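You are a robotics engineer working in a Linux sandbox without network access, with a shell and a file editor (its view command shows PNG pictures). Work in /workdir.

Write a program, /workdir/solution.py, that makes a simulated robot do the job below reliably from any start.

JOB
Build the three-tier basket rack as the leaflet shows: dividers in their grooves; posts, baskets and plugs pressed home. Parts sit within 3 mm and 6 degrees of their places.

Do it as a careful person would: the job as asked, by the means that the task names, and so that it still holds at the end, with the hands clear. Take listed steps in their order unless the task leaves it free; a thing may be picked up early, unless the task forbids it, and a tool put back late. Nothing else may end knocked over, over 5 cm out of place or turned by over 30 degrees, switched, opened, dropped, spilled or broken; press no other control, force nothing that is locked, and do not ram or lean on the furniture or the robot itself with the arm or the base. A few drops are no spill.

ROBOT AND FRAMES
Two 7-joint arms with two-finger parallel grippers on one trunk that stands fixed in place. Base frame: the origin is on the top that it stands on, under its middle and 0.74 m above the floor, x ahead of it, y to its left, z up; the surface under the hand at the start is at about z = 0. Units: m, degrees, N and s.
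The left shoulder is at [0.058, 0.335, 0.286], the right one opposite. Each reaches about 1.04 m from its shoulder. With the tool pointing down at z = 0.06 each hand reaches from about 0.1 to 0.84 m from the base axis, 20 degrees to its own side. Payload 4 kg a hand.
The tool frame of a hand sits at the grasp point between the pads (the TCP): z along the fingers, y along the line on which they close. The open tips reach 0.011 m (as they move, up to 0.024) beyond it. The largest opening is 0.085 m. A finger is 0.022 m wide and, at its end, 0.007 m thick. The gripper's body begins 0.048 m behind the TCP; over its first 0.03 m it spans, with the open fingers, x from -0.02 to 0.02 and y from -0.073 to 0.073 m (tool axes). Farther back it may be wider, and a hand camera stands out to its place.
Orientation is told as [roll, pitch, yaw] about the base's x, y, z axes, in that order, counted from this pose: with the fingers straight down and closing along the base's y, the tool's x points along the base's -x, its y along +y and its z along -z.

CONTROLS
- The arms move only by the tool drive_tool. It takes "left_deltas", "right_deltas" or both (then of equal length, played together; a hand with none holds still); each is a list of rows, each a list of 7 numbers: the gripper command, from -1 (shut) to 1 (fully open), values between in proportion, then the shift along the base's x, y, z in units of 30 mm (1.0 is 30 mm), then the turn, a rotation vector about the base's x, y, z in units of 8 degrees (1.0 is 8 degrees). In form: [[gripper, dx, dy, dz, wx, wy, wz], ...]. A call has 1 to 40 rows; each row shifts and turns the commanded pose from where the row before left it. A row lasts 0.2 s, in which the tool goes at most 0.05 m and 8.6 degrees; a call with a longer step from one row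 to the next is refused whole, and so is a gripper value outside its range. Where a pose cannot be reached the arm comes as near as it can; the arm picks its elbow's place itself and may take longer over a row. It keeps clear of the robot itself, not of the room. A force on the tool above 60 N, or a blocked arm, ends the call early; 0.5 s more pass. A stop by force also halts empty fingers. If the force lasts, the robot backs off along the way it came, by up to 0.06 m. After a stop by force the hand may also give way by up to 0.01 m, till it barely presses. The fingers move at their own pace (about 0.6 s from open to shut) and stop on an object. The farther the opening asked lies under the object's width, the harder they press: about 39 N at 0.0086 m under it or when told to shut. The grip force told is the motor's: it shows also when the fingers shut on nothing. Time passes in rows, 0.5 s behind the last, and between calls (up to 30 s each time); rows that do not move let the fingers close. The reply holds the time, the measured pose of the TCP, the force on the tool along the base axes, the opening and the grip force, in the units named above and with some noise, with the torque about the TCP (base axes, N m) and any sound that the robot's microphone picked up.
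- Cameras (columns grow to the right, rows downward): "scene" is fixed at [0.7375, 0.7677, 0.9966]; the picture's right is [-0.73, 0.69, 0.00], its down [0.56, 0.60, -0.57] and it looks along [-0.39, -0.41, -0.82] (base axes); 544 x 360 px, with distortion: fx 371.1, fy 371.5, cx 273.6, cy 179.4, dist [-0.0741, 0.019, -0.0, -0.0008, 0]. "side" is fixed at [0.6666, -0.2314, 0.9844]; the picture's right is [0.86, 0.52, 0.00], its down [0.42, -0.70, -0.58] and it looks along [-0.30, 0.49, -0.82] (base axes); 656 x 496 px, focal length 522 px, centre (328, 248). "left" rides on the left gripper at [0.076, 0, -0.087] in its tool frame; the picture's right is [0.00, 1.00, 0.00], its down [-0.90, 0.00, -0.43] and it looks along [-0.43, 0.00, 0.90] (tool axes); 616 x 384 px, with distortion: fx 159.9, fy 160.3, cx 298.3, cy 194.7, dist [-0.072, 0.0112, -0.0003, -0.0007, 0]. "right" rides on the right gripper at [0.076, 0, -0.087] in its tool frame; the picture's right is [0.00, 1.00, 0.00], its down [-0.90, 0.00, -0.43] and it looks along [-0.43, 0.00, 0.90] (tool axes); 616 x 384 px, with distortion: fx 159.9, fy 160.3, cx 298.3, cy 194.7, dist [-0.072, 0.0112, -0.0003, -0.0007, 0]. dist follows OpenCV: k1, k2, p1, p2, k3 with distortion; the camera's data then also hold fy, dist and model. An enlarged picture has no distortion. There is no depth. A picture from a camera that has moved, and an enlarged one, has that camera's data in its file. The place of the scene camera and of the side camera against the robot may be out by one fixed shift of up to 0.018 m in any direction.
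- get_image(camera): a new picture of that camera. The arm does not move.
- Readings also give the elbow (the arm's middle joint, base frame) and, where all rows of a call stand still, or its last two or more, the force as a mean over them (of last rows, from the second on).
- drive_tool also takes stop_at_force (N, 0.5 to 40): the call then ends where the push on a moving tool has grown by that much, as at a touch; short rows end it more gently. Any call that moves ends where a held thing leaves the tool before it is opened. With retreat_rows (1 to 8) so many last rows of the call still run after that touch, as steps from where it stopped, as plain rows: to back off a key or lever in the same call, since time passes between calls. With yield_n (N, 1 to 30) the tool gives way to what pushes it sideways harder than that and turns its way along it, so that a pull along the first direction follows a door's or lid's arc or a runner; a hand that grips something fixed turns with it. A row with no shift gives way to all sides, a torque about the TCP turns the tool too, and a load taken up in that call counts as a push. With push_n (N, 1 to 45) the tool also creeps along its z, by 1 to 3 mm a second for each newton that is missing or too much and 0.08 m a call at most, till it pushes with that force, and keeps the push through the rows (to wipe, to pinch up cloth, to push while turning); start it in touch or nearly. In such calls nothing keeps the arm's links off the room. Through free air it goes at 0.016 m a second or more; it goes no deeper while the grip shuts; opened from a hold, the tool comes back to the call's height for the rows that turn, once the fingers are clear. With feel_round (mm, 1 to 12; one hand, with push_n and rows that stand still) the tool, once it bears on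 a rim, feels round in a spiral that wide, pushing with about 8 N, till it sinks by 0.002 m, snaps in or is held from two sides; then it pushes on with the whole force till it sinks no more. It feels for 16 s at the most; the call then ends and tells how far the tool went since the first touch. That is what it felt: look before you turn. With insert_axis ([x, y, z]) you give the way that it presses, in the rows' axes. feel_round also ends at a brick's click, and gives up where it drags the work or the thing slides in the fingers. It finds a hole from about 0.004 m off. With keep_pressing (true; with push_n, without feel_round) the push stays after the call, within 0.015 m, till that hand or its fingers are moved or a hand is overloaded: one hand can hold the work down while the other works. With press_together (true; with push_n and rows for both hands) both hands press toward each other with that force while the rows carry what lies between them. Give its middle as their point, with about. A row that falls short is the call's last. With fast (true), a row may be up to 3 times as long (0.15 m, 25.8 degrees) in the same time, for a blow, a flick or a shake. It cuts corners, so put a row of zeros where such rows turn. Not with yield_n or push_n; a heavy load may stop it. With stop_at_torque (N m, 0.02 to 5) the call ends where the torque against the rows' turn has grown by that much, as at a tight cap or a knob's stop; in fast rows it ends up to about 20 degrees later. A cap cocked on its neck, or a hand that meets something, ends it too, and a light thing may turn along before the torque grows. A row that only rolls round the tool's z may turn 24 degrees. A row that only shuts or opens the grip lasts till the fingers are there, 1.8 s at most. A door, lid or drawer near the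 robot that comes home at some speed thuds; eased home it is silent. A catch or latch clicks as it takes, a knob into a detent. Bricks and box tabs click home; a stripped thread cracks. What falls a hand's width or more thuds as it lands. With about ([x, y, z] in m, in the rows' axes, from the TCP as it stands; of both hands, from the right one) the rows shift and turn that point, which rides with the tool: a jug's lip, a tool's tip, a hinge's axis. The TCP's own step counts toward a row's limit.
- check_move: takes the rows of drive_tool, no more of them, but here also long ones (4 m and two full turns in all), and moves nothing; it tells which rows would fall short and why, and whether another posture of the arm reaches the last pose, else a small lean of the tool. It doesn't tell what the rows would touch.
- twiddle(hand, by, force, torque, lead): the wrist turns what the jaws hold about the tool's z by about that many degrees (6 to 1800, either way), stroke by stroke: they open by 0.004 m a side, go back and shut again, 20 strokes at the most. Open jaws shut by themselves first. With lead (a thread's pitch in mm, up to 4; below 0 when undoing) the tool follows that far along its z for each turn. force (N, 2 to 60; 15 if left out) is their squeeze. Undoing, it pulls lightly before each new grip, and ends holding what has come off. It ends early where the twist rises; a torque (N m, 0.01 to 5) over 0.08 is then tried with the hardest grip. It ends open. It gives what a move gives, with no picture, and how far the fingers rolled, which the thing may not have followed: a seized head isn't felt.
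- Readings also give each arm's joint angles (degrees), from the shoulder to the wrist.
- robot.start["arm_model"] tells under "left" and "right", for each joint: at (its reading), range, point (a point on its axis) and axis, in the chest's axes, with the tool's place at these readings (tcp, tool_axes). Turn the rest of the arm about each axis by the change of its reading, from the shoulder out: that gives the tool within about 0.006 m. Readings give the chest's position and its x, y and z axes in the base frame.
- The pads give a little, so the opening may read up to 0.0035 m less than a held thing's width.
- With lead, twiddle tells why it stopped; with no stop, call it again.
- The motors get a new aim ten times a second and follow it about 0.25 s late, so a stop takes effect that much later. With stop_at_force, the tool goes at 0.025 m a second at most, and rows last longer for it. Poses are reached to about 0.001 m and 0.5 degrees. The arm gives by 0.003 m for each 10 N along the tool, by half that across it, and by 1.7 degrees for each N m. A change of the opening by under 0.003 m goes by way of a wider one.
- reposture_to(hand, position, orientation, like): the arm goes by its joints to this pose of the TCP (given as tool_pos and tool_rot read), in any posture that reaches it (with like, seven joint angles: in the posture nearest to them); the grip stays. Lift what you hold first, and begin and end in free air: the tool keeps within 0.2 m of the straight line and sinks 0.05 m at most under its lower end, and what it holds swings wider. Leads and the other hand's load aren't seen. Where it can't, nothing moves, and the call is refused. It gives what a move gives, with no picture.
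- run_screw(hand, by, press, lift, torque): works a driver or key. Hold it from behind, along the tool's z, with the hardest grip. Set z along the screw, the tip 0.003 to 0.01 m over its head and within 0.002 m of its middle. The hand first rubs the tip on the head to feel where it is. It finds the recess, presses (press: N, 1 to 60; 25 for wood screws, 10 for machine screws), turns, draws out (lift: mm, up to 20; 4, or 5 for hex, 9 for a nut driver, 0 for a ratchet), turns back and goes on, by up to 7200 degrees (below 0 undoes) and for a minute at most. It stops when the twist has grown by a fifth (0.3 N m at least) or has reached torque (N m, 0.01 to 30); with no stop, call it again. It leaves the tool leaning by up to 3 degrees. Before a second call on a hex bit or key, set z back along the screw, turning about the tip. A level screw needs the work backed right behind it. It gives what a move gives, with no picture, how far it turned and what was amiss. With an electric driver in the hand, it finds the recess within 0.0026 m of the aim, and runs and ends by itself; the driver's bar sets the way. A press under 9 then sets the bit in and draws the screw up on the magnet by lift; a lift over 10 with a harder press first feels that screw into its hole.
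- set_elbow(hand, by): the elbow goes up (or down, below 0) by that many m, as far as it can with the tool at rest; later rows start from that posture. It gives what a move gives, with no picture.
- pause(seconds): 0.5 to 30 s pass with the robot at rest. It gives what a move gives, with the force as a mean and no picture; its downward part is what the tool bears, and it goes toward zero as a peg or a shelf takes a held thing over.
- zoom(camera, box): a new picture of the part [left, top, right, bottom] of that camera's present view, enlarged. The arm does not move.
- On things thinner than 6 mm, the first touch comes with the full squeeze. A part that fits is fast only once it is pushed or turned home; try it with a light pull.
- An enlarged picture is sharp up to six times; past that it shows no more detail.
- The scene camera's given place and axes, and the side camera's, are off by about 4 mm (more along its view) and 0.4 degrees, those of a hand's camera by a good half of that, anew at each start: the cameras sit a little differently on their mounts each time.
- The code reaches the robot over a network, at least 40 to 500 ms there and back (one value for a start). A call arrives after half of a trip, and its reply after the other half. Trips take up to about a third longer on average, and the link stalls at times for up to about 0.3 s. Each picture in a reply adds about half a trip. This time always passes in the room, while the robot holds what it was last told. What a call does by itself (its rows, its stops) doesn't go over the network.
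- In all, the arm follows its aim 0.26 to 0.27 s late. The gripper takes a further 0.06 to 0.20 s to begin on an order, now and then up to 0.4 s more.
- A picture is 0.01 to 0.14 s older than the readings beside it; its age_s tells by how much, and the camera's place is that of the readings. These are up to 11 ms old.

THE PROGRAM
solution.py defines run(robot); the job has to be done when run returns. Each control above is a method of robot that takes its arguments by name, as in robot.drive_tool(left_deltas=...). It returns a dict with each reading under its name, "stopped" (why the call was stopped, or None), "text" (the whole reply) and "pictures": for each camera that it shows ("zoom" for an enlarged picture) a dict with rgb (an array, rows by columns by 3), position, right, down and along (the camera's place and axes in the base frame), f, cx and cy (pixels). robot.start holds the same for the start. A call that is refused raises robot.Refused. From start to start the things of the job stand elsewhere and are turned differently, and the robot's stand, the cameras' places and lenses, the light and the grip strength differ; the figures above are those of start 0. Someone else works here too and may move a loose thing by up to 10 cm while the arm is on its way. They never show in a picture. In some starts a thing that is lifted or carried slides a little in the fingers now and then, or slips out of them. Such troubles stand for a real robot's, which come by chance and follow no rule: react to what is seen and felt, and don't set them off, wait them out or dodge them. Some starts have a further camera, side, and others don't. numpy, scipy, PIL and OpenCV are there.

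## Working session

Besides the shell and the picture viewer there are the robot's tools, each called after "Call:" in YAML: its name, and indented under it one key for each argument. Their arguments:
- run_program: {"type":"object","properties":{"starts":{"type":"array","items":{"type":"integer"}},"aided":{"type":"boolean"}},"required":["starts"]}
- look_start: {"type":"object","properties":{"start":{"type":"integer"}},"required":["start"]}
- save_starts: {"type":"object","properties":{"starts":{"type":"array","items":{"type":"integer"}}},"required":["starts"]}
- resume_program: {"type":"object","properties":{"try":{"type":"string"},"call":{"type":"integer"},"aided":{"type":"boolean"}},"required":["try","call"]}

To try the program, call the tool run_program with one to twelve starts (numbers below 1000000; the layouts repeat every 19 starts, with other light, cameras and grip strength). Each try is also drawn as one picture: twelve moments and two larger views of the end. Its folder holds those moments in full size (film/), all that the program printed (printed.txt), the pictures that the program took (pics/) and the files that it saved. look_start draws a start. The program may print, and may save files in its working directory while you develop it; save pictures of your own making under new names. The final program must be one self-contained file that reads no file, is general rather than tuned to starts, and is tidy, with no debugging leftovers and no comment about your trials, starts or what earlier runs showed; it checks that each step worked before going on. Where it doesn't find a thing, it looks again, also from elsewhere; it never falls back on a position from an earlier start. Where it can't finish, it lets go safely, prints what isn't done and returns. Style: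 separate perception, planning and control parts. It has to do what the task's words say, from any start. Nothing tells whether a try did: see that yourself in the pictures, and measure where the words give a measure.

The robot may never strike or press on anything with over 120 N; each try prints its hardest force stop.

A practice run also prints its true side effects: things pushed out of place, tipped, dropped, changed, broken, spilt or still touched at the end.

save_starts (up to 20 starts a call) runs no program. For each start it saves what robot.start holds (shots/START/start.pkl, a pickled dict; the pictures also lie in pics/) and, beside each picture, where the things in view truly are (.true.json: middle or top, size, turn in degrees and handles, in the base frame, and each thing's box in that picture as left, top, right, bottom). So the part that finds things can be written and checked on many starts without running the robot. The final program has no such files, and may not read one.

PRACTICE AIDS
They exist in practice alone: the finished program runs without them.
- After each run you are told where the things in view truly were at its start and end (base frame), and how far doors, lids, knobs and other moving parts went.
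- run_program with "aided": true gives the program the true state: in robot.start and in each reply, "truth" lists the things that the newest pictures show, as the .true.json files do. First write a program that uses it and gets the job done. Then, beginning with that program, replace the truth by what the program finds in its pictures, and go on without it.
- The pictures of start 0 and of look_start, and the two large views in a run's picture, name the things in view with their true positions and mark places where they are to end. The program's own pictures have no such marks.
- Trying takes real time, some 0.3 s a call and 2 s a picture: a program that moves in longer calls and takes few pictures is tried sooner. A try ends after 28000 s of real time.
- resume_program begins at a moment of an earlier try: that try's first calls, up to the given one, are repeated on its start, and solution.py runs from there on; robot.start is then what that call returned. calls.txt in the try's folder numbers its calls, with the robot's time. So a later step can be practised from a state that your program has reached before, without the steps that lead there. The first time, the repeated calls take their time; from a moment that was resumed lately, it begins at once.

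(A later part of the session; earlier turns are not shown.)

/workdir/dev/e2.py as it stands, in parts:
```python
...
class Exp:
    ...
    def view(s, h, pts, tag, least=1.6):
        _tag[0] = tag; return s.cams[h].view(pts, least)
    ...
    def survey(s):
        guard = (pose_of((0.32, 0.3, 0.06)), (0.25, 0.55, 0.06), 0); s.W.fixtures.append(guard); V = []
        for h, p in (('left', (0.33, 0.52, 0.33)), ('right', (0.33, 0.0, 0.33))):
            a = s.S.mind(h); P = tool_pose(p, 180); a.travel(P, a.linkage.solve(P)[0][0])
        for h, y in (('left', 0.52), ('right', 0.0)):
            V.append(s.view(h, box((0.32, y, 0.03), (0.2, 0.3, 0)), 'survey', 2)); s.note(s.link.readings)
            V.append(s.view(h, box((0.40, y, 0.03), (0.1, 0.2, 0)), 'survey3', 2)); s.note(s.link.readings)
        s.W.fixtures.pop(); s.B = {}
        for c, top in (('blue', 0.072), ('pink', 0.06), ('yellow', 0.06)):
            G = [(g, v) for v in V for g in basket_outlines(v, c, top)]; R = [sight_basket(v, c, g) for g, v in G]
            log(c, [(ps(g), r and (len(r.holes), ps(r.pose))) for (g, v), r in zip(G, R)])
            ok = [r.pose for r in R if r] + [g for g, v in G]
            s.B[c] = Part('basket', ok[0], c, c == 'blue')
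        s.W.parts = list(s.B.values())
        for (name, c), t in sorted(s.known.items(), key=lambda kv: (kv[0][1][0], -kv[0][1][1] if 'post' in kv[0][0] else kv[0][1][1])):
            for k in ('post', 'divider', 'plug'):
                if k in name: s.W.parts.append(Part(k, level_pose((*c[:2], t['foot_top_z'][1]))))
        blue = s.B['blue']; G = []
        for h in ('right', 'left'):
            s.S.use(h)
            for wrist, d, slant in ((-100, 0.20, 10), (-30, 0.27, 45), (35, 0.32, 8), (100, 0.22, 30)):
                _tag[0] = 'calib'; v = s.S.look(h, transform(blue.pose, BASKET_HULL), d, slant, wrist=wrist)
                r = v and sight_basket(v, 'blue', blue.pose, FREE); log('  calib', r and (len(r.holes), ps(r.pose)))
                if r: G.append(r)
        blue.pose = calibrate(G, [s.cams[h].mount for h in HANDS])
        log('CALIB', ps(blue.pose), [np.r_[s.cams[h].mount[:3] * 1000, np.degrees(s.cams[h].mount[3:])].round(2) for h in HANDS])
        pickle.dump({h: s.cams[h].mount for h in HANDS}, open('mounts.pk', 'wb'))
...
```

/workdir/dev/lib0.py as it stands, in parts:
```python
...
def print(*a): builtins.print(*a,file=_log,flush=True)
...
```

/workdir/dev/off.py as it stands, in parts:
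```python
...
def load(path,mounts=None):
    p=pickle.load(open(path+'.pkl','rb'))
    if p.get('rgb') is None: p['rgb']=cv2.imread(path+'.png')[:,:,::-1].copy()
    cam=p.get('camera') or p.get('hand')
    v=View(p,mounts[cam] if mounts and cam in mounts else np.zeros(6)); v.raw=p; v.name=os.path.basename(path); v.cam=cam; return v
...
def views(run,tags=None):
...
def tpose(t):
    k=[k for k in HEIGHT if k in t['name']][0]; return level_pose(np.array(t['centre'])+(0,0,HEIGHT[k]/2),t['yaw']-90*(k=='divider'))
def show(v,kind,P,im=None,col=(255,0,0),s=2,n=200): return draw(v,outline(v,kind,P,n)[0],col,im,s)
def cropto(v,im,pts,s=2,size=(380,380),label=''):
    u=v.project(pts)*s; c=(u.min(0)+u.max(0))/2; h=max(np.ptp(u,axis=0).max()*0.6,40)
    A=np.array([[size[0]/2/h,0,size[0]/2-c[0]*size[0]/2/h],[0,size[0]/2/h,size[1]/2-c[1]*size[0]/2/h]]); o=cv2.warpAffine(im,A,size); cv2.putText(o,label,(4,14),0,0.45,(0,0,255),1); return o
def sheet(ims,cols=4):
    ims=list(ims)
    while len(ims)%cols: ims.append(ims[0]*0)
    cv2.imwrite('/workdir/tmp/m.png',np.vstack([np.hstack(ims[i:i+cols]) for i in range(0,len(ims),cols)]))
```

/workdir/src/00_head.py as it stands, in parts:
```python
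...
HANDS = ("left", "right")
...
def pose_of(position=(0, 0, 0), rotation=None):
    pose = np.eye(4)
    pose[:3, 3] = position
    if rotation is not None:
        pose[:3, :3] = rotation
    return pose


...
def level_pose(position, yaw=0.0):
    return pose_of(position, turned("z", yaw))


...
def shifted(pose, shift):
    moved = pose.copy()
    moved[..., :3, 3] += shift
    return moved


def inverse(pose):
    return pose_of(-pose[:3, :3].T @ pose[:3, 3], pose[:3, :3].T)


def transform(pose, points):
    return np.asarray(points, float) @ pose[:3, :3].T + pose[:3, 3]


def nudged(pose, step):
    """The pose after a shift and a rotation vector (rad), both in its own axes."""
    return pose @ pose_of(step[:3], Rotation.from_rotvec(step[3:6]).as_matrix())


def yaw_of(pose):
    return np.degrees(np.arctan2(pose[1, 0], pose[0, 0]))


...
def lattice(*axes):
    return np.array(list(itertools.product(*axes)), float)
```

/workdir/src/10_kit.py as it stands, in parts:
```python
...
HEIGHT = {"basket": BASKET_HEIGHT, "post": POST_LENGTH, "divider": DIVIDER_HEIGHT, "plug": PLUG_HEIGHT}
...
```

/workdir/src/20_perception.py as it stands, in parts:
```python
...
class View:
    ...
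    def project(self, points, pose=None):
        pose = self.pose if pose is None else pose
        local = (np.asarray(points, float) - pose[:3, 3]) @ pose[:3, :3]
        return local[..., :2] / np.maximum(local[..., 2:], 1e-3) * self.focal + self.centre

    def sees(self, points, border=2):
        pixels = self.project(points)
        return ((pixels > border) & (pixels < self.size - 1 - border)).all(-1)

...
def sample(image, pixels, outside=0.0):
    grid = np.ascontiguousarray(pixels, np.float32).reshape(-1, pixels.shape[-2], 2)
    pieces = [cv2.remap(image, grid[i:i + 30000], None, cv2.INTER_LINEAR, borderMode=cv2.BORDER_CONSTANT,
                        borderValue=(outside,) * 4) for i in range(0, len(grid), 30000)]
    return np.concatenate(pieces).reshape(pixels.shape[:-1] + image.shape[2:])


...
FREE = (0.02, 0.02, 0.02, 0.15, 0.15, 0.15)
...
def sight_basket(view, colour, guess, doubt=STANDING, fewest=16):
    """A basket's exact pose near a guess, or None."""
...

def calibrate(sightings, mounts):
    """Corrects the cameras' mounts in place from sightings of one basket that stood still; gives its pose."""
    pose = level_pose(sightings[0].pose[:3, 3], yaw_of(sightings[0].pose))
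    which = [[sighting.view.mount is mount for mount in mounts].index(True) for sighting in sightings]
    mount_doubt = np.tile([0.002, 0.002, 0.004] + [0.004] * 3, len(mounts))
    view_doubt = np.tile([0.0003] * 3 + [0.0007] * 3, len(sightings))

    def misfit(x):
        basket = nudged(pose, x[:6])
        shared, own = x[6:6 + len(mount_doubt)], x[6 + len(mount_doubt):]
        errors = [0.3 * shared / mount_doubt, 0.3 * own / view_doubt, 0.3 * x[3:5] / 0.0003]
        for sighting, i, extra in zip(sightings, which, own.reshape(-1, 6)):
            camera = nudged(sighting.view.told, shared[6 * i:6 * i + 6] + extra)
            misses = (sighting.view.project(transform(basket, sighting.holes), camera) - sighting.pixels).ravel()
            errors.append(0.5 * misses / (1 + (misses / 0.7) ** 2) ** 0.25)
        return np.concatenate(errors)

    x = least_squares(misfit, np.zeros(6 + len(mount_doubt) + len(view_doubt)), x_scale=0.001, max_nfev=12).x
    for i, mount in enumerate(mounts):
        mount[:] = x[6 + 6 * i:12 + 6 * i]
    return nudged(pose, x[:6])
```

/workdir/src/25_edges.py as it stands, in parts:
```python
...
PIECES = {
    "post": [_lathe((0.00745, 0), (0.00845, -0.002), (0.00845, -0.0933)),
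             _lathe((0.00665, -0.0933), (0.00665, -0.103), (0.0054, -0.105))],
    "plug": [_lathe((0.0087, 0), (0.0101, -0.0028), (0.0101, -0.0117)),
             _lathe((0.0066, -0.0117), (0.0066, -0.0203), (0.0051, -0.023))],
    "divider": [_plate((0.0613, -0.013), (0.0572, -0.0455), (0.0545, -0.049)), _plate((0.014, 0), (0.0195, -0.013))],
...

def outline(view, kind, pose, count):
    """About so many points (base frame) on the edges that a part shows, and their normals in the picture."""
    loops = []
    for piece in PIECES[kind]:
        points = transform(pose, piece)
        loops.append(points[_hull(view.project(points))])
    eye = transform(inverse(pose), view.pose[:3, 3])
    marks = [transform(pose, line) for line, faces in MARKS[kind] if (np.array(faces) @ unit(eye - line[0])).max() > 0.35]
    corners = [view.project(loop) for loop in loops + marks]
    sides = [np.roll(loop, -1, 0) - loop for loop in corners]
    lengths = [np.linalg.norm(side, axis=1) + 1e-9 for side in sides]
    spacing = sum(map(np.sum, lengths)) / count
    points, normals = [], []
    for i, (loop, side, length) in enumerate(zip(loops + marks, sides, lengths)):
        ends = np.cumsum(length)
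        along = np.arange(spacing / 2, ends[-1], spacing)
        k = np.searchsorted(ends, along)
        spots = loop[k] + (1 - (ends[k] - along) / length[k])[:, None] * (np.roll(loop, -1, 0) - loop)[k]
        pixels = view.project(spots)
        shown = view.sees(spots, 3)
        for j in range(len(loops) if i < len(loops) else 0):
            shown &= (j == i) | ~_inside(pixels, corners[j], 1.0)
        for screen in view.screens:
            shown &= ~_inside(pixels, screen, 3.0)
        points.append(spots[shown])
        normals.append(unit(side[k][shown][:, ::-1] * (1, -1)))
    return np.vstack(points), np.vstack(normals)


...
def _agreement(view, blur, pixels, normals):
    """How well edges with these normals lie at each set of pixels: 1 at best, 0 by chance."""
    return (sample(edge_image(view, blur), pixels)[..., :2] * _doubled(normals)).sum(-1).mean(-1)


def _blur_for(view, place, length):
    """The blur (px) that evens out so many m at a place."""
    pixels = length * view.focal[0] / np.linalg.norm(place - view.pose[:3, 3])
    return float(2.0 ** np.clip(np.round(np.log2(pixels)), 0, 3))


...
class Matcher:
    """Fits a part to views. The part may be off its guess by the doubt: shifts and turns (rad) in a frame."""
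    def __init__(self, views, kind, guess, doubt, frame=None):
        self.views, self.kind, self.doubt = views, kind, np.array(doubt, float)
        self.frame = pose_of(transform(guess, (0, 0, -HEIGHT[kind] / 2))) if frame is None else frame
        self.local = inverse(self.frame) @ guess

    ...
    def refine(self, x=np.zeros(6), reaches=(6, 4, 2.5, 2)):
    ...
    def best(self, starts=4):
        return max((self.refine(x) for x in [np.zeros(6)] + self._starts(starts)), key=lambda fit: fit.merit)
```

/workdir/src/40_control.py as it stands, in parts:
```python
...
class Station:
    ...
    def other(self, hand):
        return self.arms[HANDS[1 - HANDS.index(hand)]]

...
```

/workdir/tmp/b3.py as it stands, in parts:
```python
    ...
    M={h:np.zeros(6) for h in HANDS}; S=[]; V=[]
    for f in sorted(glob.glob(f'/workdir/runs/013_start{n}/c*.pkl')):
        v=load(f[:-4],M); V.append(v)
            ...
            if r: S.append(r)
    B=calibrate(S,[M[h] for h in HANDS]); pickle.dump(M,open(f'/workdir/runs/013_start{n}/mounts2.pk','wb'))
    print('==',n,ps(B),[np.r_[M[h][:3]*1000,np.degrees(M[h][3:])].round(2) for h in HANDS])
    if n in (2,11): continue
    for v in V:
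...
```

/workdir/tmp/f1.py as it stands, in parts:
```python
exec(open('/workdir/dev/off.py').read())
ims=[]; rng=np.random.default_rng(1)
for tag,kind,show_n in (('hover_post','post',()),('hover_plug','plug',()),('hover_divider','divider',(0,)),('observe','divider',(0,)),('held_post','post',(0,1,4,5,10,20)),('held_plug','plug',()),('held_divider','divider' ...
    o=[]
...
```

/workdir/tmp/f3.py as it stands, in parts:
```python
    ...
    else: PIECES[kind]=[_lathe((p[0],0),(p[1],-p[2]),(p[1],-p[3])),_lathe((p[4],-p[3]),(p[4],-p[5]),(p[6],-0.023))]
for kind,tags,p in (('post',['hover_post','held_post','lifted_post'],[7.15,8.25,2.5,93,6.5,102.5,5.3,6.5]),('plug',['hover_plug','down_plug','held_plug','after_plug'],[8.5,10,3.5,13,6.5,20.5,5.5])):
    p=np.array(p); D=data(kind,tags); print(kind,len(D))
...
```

View /workdir/tmp/m.png

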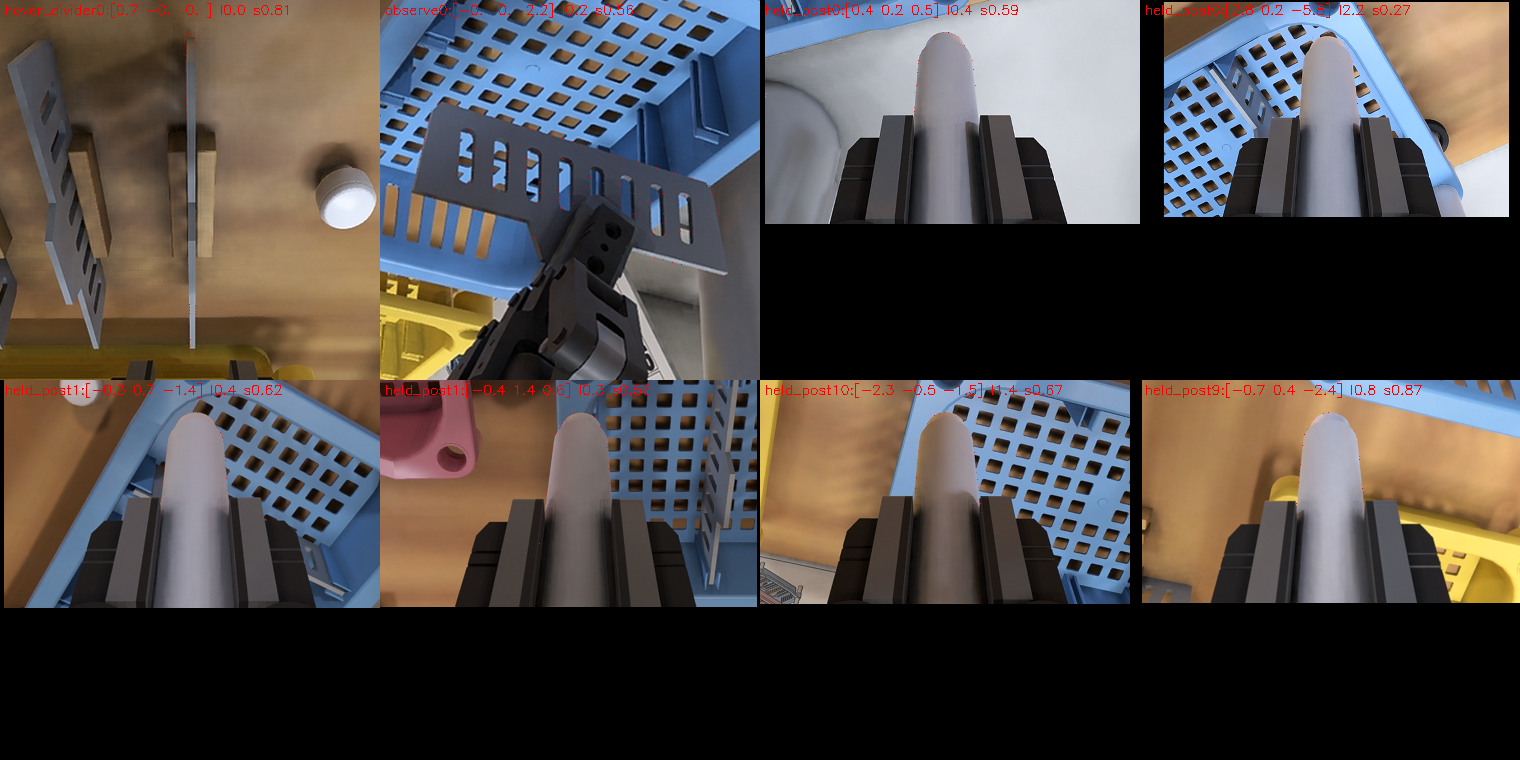

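```bash
cd /workdir && python - <<'E'
import pickle
p=pickle.load(open('runs/013_start9/c0009.pkl','rb')); print({k:v for k,v in p.items() if k!='readings'})
E
cat > tmp/b4.py <<'E'
exec(open('/workdir/dev/off.py').read())
# bundle: calib views of blue (free pose) + edge fits of standing posts/plugs with known place
for n in (0,1,9,10,11):
    V=views(f'013_start{n}',['calib','hover_post','hover_plug','down_plug','survey3']); S=[];O=[]
    for v in V:
        if v.tag=='calib':
            r=sight_basket(v,'blue',level_pose((0.218,0.3,0.072),90),FREE)
            if r: S.append(r)
        else:
            for t in v.truth:
                k='post' if 'post' in t['name'] else 'plug' if 'plug' in t['name'] else None
                if k and t['centre'][2]<0.07 and t['tilt']==0 and v.sees(np.array([t['centre']]),40).all() and transform(inverse(v.pose),t['centre'])[2]>0:
                    P=tpose(t); P[2,3]=0.1195 if k=='post' else t['foot_top_z'][1]; f=Matcher([v],k,P,(0.002,0.002,0.002,0,0,0)).best(2)
                    if f.support>0.6:
                        c=[(0,0,0),(0,0,-0.09 if k=='post' else -0.01)]; O.append((v,transform(P,c),v.project(transform(f.pose,c))))
    def solve(zfix,use,extra,vd=1):
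        P0=level_pose((0.218,0.3,0.072),90)
        def mis(x,raw=False):
            B=nudged(P0,x[:6]); f=x[6:8]; w=x[8:14].reshape(2,3); m=x[14:26].reshape(2,6); own=x[26:].reshape(-1,6)
            E=[0.3*x[3:5]/0.0003,[0.3*x[2]/(0.0002 if zfix else 1)],0.3*f/(0.01 if extra else 1e-6),0.3*w.ravel()/(0.002 if extra else 1e-6),(0.3*m/([0.002,0.002,0.004]+[0.004]*3)).ravel(),(0.3*own/(vd*np.array([0.0003]*3+[0.0007]*3))).ravel()]; R=[]
            def pr(v,pts,o=0):
                i=HANDS.index(v.cam); L=transform(inverse(shifted(nudged(v.told,m[i]+o),w[i])),pts); return L[:,:2]/L[:,2:]*v.focal*(1+f[i])+v.centre,L[:,2:]
            for s,o in zip(S,own):
                e=(pr(s.view,transform(B,s.holes),o)[0]-s.pixels).ravel(); E.append(0.5*e/(1+(e/0.7)**2)**0.25)
            for v,pts,px in O:
                u,z=pr(v,pts); e=((u-px)*z/v.focal).ravel(); R.append(e); E.append(0.3*e/0.0005*use)
            return np.concatenate(R) if raw else np.concatenate(E)
        r=least_squares(mis,np.zeros(26+6*len(S)),x_scale=0.001,max_nfev=10); x=r.x
        return f"cost {r.cost:.1f} small rms {np.sqrt((mis(x,True)**2).mean())*1000:.2f} B {(nudged(P0,x[:6])[:3,3]*1000).round(1)} {np.degrees(x[5]):.2f} f% {(x[6:8]*100).round(1)} w {(x[8:14]*1000).round(1)} mL {(x[14:17]*1000).round(1)} {np.degrees(x[17:20]).round(2)}"
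    print(n,len(S),len(O))
    for a in ((0,0,0),(1,0,0),(1,0,0,0.3),(1,1,0),(1,1,1)): print('  ',a,solve(*a))
E
python tmp/b4.py
```

```text
{'position': array([0.2766, 0.2479, 0.2427]), 'right': array([-0.6418, -0.7668, -0.    ]), 'down': array([-0.5757,  0.4818,  0.6607]), 'along': array([-0.5066,  0.424 , -0.7507]), 'f': 235.4, 'cx': 295.1, 'cy': 322.9, 'age_s': 0.021, 'rgb': None, 'camera': 'right', 'tag': 'calib'}
0 8 22
   (0, 0, 0) cost 19.0 small rms 0.72 B [218.7 299.5  71.3] -0.01 f% [-0.  0.] w [-0. -0. -0.  0.  0.  0.] mL [-0.5  0.9 -0. ] [-0.04  0.15  0.19]
   (1, 0, 0) cost 19.1 small rms 0.65 B [218.7 299.6  72. ] -0.01 f% [-0.  0.] w [-0. -0.  0.  0.  0.  0.] mL [-0.5  1.3 -0.6] [-0.03  0.14  0.19]
   (1, 0, 0, 0.3) cost 26.2 small rms 0.61 B [218.7 299.6  71.7] 0.05 f% [ 0. -0.] w [-0. -0.  0.  0.  0.  0.] mL [-0.3  1.  -0.3] [-0.07  0.12  0.1 ]
   (1, 1, 0) cost 21.9 small rms 0.36 B [218.6 299.8  72.1] 0.14 f% [-0.  0.] w [-0.  0. -0.  0.  0.  0.] mL [ 0.   1.2 -0.7] [-0.04  0.08 -0.03]
   (1, 1, 1) cost 19.4 small rms 0.22 B [218.3 300.1  72. ] 0.02 f% [0.1 0.2] w [-0.7  0.4 -0.3  0.4  0.8  1. ] mL [-0.3  1.1 -1.2] [-0.04  0.11  0.13]
1 8 24
   (0, 0, 0) cost 17.9 small rms 0.74 B [217.8 299.5  73.4] -0.07 f% [0. 0.] w [-0.  0.  0.  0. -0. -0.] mL [ 1.4  3.6 -2.9] [-0.01  0.2   0.13]
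   (1, 0, 0) cost 18.1 small rms 0.59 B [217.8 299.5  72.1] -0.06 f% [0. 0.] w [-0.  0. -0.  0. -0. -0.] mL [ 1.4  2.8 -1.8] [-0.03  0.21  0.13]
   (1, 0, 0, 0.3) cost 23.4 small rms 0.58 B [217.9 299.4  72.4] -0.03 f% [0. 0.] w [-0.  0. -0.  0. -0. -0.] mL [ 1.6  2.6 -2.1] [-0.08  0.18  0.08]
   (1, 1, 0) cost 21.1 small rms 0.36 B [217.9 299.7  72.3] -0.00 f% [0. 0.] w [ 0.  0. -0.  0. -0. -0.] mL [ 1.2  2.5 -2.2] [-0.05  0.18  0.05]
   (1, 1, 1) cost 18.7 small rms 0.23 B [218.4 300.   72.1] -0.08 f% [0.3 0.1] w [ 0.5  0.6  0.5  0.7 -0.3 -0.5] mL [ 1.4  2.3 -2.2] [-0.06  0.17  0.14]
9 8 22
   (0, 0, 0) cost 21.0 small rms 1.11 B [217.8 299.6  74.4] -0.17 f% [-0.  0.] w [-0.  0.  0.  0. -0. -0.] mL [-0.5  1.1 -0.1] [0.39 0.11 0.27]
   (1, 0, 0) cost 21.4 small rms 0.75 B [217.8 299.6  72.1] -0.16 f% [-0.  0.] w [-0.  0. -0.  0. -0. -0.] mL [-0.6 -0.2  1.8] [0.36 0.12 0.26]
   (1, 0, 0, 0.3) cost 28.6 small rms 0.71 B [217.9 299.6  72.5] -0.13 f% [0. 0.] w [-0.  0. -0.  0. -0. -0.] mL [-0.5 -0.3  1.5] [0.32 0.11 0.24]
   (1, 1, 0) cost 27.1 small rms 0.57 B [217.9 299.8  72.2] -0.01 f% [0. 0.] w [ 0.  0.  0.  0. -0. -0.] mL [-0.8 -0.4  1.4] [0.3  0.15 0.12]
   (1, 1, 1) cost 23.8 small rms 0.44 B [218.6 300.2  72.1] -0.15 f% [0.3 0.2] w [ 0.6  0.7  0.2  1.6 -0.2 -1.1] mL [-0.2 -0.8  1.1] [0.28 0.07 0.22]
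10 8 20
   (0, 0, 0) cost 17.9 small rms 0.93 B [217.6 300.7  73. ] -0.15 f% [-0.  0.] w [ 0.  0.  0. -0. -0. -0.] mL [-1.1  2.6  1.3] [ 0.12 -0.14  0.11]
   (1, 0, 0) cost 17.9 small rms 0.75 B [217.6 300.7  72.1] -0.14 f% [-0.  0.] w [ 0.  0. -0. -0. -0. -0.] mL [-1.1  2.   2.1] [ 0.1  -0.14  0.11]
   (1, 0, 0, 0.3) cost 21.8 small rms 0.87 B [217.6 300.8  72.2] -0.23 f% [-0.  0.] w [-0.  0.  0.  0. -0. -0.] mL [-0.1  2.1  1.9] [ 0.1  -0.35  0.1 ]
   (1, 1, 0) cost 21.8 small rms 0.46 B [217.8 300.7  72.1] -0.12 f% [0. 0.] w [ 0. -0.  0.  0. -0. -0.] mL [-1.7  1.2  1.8] [ 0.04 -0.08  0.12]
   (1, 1, 1) cost 18.9 small rms 0.29 B [218.5 300.2  72.1] -0.07 f% [0.1 0.2] w [ 1.  -0.3 -0.3  0.8 -1.4 -0.3] mL [-0.9  1.9  1.4] [ 0.08 -0.14  0.03]
11 8 18
   (0, 0, 0) cost 18.2 small rms 0.74 B [217.9 300.2  72.5] -0.18 f% [-0.  0.] w [ 0.  0.  0. -0. -0. -0.] mL [-0.5  1.3 -3.8] [ 0.22 -0.07  0.08]
   (1, 0, 0) cost 18.2 small rms 0.67 B [217.9 300.2  72. ] -0.18 f% [-0.  0.] w [ 0.  0.  0. -0. -0. -0.] mL [-0.5  1.1 -3.5] [ 0.21 -0.07  0.07]
   (1, 0, 0, 0.3) cost 21.0 small rms 0.74 B [218.  300.2  72.1] -0.25 f% [-0.  0.] w [ 0.  0.  0. -0. -0. -0.] mL [ 0.1  1.1 -3.5] [ 0.22 -0.19  0.09]
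   (1, 1, 0) cost 19.8 small rms 0.26 B [218.2 300.4  72. ] -0.05 f% [0. 0.] w [ 0. -0.  0. -0. -0.  0.] mL [-1.4  0.2 -3.7] [0.14 0.05 0.01]
   (1, 1, 1) cost 18.9 small rms 0.21 B [218.6 300.1  72. ] -0.03 f% [0.1 0.2] w [ 0.7 -0.2  0.3  0.2 -0.7  0.2] mL [-0.7  0.4 -3.5] [ 0.16 -0.   -0.05]
```

```bash
cd /workdir && python - <<'E'
p='/workdir/src/20_perception.py'; s=open(p).read()
s=s.replace('''def calibrate(sightings, mounts):
    """Corrects the cameras' mounts in place from sightings of one basket that stood still; gives its pose."""
    pose = level_pose(sightings[0].pose[:3, 3], yaw_of(sightings[0].pose))''','''def calibrate(sightings, mounts, top):
    """Corrects the cameras' mounts in place from sightings of one basket that stood still; gives its pose."""
    pose = level_pose((*sightings[0].pose[:2, 3], top), yaw_of(sightings[0].pose))''')
s=s.replace("0.3 * x[3:5] / 0.0003]","0.3 * x[2:5] / 0.0003]").replace("np.tile([0.0003] * 3 + [0.0007] * 3, len(sightings))","np.tile([0.00025] * 3 + [0.0005] * 3, len(sightings))")
open(p,'w').write(s)
p='/workdir/src/25_edges.py'; s=open(p).read()
s=s.rstrip('\n')+'''


# Points that show a part's own colour.
SKINS = {
    "post": lattice((0,), (0,), np.linspace(-0.085, -0.012, 9)),
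    "plug": lattice((-0.004, 0, 0.004), (-0.004, 0, 0.004), (-0.004,)),
    "divider": np.vstack([lattice(np.linspace(-0.05, 0.05, 9), (0,), (-0.016,)), lattice((-0.008, 0, 0.008), (0,), (-0.005,))]),
}


def paleness(view):
    """1 where a pixel is white or grey, 0 where it is coloured or black."""
    rgb = cv2.GaussianBlur(view.rgb.astype(np.float32), (0, 0), 0.7)
    total = rgb.sum(2) + 20
    tint = np.hypot((rgb[..., 0] - rgb[..., 2]) / total - 0.02, 1.3 * (rgb @ np.float32([-1, 2, -1])) / total)
    return (np.clip((0.21 - tint) / 0.07, 0, 1) * np.clip((total - 70) / 50, 0, 1)).astype(np.float32)


def search(view, kind, stances, area, doubt, most=12):
    """Fits of parts that stand in one of the stances (poses over the origin) anywhere in an area
    (least x and y, greatest x and y), the best first."""
    tile, grain = 0.072, 0.003
    low, high = np.array(area[:2]), np.array(area[2:])
    counts = np.ceil((high - low) / tile).astype(int)
    size = (high - low) / counts
    spots = [np.linspace(-side / 2, side / 2, 1 + int(np.ceil(side / grain))) for side in size]
    shifts, pale = lattice(*spots, (0,)), paleness(view)
    peaks = []
    for cell, stance in itertools.product(lattice(*map(range, counts)), stances):
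        pose = shifted(stance, (*(low + (cell + 0.5) * size), 0))
        skin = sample(pale, view.project(transform(pose, SKINS[kind]) + shifts[:, None])).mean(1)
        likely = np.flatnonzero(skin > 0.35)
        if not len(likely):
            continue
        points, normals = outline(view, kind, pose, 60, whole=True)
        scores = np.zeros(len(shifts), np.float32)
        scores[likely] = _agreement(view, _blur_for(view, pose[:3, 3], 0.0016), view.project(points + shifts[likely, None]), normals)
        scores = scores.reshape(len(spots[0]), -1)
        tops = np.flatnonzero((scores > 0.22) & (scores == cv2.dilate(scores, np.ones((5, 5), np.uint8))))
        peaks += [(scores.flat[i], shifted(pose, shifts[i])) for i in tops]
    tried, fits = [], []
    for _, pose in sorted(peaks, key=lambda peak: -peak[0]):
        middle = middle_of(kind, pose)
        if sum(np.linalg.norm(middle - other) < 0.022 for other in tried) < 3:
            tried.append(middle)
            fit = Matcher([view], kind, pose, doubt).refine(reaches=(3 * _blur_for(view, middle, 0.0012), 5, 3, 2))
            if sample(pale, view.project(transform(fit.pose, SKINS[kind]))[None]).mean() > 0.45:
                fits.append(fit)
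            if len(tried) == 3 * most:
                break
    return distinct(kind, fits)


def middle_of(kind, pose):
    return transform(pose, (0, 0, -HEIGHT[kind] / 2))


def distinct(kind, fits):
    """The best fit at each place, the best first."""
    kept = []
    for fit in sorted(fits, key=lambda fit: -fit.merit):
        if all(np.linalg.norm(middle_of(kind, fit.pose) - middle_of(kind, other.pose)) > 0.022 for other in kept):
            kept.append(fit)
    return kept


'''
s=s.replace("self.frame = pose_of(transform(guess, (0, 0, -HEIGHT[kind] / 2))) if","self.frame = pose_of(middle_of(kind, guess)) if")
s=s.replace('''def outline(view, kind, pose, count):
    """About so many points (base frame) on the edges that a part shows, and their normals in the picture."""''','''def outline(view, kind, pose, count, whole=False):
    """About so many points (base frame) on the edges that a part shows, and their normals in the picture.
    Unless the whole is asked for, points outside the picture or behind its screens are left out."""''')
s=s.replace("shown = view.sees(spots, 3)","shown = whole | view.sees(spots, 3)").replace("for screen in view.screens:","for screen in [] if whole else view.screens:")
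open(p,'w').write(s)
E
sed -i 's/calibrate(S,\[M\[h\] for h in HANDS\])/calibrate(S,[M[h] for h in HANDS],0.072)/; s/if n in (2,11): continue/continue/' tmp/b3.py; python tmp/b3.py >/dev/null
cat > tmp/f4.py <<'E'
exec(open('/workdir/dev/off.py').read())
ST={'post':[level_pose((0,0,0.1195))],'plug':[level_pose((0,0,z)) for z in (0.035,0.023)],'divider':[level_pose((0,0,0.061),y) for y in np.arange(2,180,7.5)]}
kind=sys.argv[1]; bad=[]
for n in eval(sys.argv[2]):
    o=[]; t0=time.time()
    for v in views(f'012_start{n}'):
        y=0.52 if v.cam=='left' else 0
        F=search(v,kind,ST[kind],(0.10,y-0.32,0.56,y+0.32),(0.003,0.003,0.003,0,0,0.06*(kind=='divider')))
        T=[np.array(t['centre']) for t in v.truth if kind in t['name']]
        r=[]
        for f in F:
            c=middle_of(kind,f.pose); d=min([np.linalg.norm((c-t)[:2]) for t in T]+[1])
            if d<0.015: r.append(f'{f.support*100:.0f}')
            elif f.support>0.4:
                r.append(f'[{f.support*100:.0f}]'); bad.append((f.support,cropto(v,show(v,kind,f.pose,s=4,n=60),transform(f.pose,np.vstack(PIECES[kind]))*1,4,(150,150),f'{n} {f.support:.2f}')))
        o.append(' '.join(r))
    print(n,' | '.join(o),f'({time.time()-t0:.0f}s)')
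if bad: sheet([b[1] for b in sorted(bad,key=lambda b:-b[0])[:50]],10)
E
python tmp/f4.py post "(0,1,2,4,6,8,9,10,11,12,13,14)"; python tmp/f4.py divider "(0,1,4,12)"; python tmp/f4.py plug "(0,1,2,4,6,8,9,10,11,12,13,14)"
```

```text
0 [56] [41] | [47] | 82 82 78 77 75 72 71 | 88 86 85 85 84 82 79 (4s)
1 [41] |  | 76 74 72 70 70 63 63 | 83 83 82 79 79 77 75 [40] (3s)
2 [46] | [41] | 76 76 73 71 70 64 61 | 81 80 78 76 76 69 68 [45] (4s)
4  |  | 78 77 77 77 74 67 68 | 86 84 83 83 83 81 79 (3s)
6  | [41] | 78 77 76 75 74 70 67 [46] | 86 83 83 82 82 80 73 [44] (3s)
8  |  | 70 67 64 63 62 57 56 54 [41] | 77 75 72 72 68 68 59 (3s)
9 [41] |  | 68 66 65 63 61 61 53 | 76 73 71 71 71 69 64 (4s)
10  |  | 70 68 67 66 65 56 55 34 | 75 73 73 72 71 70 62 (4s)
11  |  | 75 74 71 70 69 62 62 | 82 78 78 77 77 76 74 (3s)
12  |  | 83 83 82 78 77 76 65 41 | 90 89 89 86 83 83 80 (4s)
13  |  | 72 71 70 69 68 61 59 34 | 78 77 75 75 74 74 71 (4s)
14  |  | 73 71 70 70 69 60 60 [47] | 78 77 76 75 75 75 72 [40] (3s)
0 [90] 77 76 [51] [48] [48] 49 48 [44] [41] | 72 69 [51] [51] [50] [50] [49] [47] [47] 44 41 | [68] [52] [51] [47] [42] [40] | [51] [51] [50] [50] [49] [49] [46] [42] (37s)
1 77 72 70 [47] [47] [47] [46] [46] 46 [46] [43] [43] | 74 72 70 [57] [56] [55] [55] [55] [54] [54] [54] [53] [53] 51 [44] | [52] [50] [50] [50] [50] [49] [49] [48] [47] [45] [41] | [56] [55] [53] [52] [51] [47] (27s)
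4 73 69 67 [51] [51] [48] [46] [45] [43] [42] 41 [41] | 70 69 66 [52] [52] [50] [50] [48] [48] [47] 47 [45] [45] | [49] [49] [48] [47] [45] [45] | [48] [47] [47] [47] [47] [40] (30s)
12 76 71 68 50 [42] | 78 70 70 [48] [42] 38 | [63] [62] [48] [46] [45] [45] | [51] [50] [46] [41] (32s)
0 [94] [82] 45 [43] [42] | [89] [83] [44] | 86 [73] 71 [66] [63] [59] [57] [57] [57] [55] [53] [44] [43] | 84 77 [73] [68] [63] [62] [58] [54] [53] [44] (5s)
1 95 [75] [44] [42] | 90 [40] | [91] [78] [59] [56] [55] [55] [55] 54 [54] [54] [50] [49] [46] | [89] 66 [66] [64] [64] [60] [51] [50] [49] [48] [43] (5s)
2 [93] [83] 79 [41] | [93] 86 [86] | 88 88 [70] [60] [58] [57] [54] [55] [54] [52] [50] [42] [41] | [65] [64] [64] [63] [54] [52] [44] (4s)
4 [93] 82 69 [42] | [84] 83 [44] | 95 85 [63] [60] [58] [56] [56] [55] [54] [53] [52] [50] [45] [42] | 95 [70] [68] [55] [49] [44] [44] [44] [40] [41] (4s)
6 [74] [68] 39 35 | [70] | [92] 75 71 [61] [59] [59] [57] [56] [56] [54] [54] [52] [41] [41] | [92] 80 [72] [66] [62] [54] [52] [51] [51] [47] (4s)
8 84 [78] [41] | [89] | [81] 81 78 [53] [53] [52] [52] [51] [51] [50] [50] [48] [42] | [84] 69 [59] [58] [58] [53] [49] [50] [48] [44] [44] [41] (5s)
9 [81] 80 53 | 83 [72] 65 | [77] [62] [51] [49] [49] [48] [47] [47] [46] [46] [40] | [73] [65] [57] [56] [52] [46] [45] [41] [41] (5s)
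10 76 [74] | [81] 68 [46] | 89 [88] 66 [64] [59] [53] [51] [51] [50] [48] [47] [45] [43] [42] | 87 [85] [68] [64] [62] [54] [49] [45] [43] [43] [40] (5s)
11 [90] [43] | [85] | 92 [81] 77 [56] [52] [51] [51] [50] [51] [50] [50] [48] [45] [41] | 92 [77] 71 [71] [59] [59] [57] [47] [43] [42] [42] (5s)
12 [93] [71] | [92] [42] | [94] 91 [62] 62 [60] [60] [59] [59] [55] [55] [54] [53] | 89 [69] 67 [56] [56] [55] [53] [49] [48] (5s)
13 [95] 72 [48] | [92] | 86 77 [69] [58] [54] [54] [52] [51] [51] [50] [49] [48] [45] [45] | 74 [69] [67] [62] [60] [57] [54] [50] [49] [43] [41] (6s)
14 73 [56] [41] | [66] | 94 [69] [69] [55] [51] 51 [50] [49] [48] [48] [47] [42] | 92 [80] [63] [60] [59] 56 [49] [46] [44] [43] [40] (5s)
```

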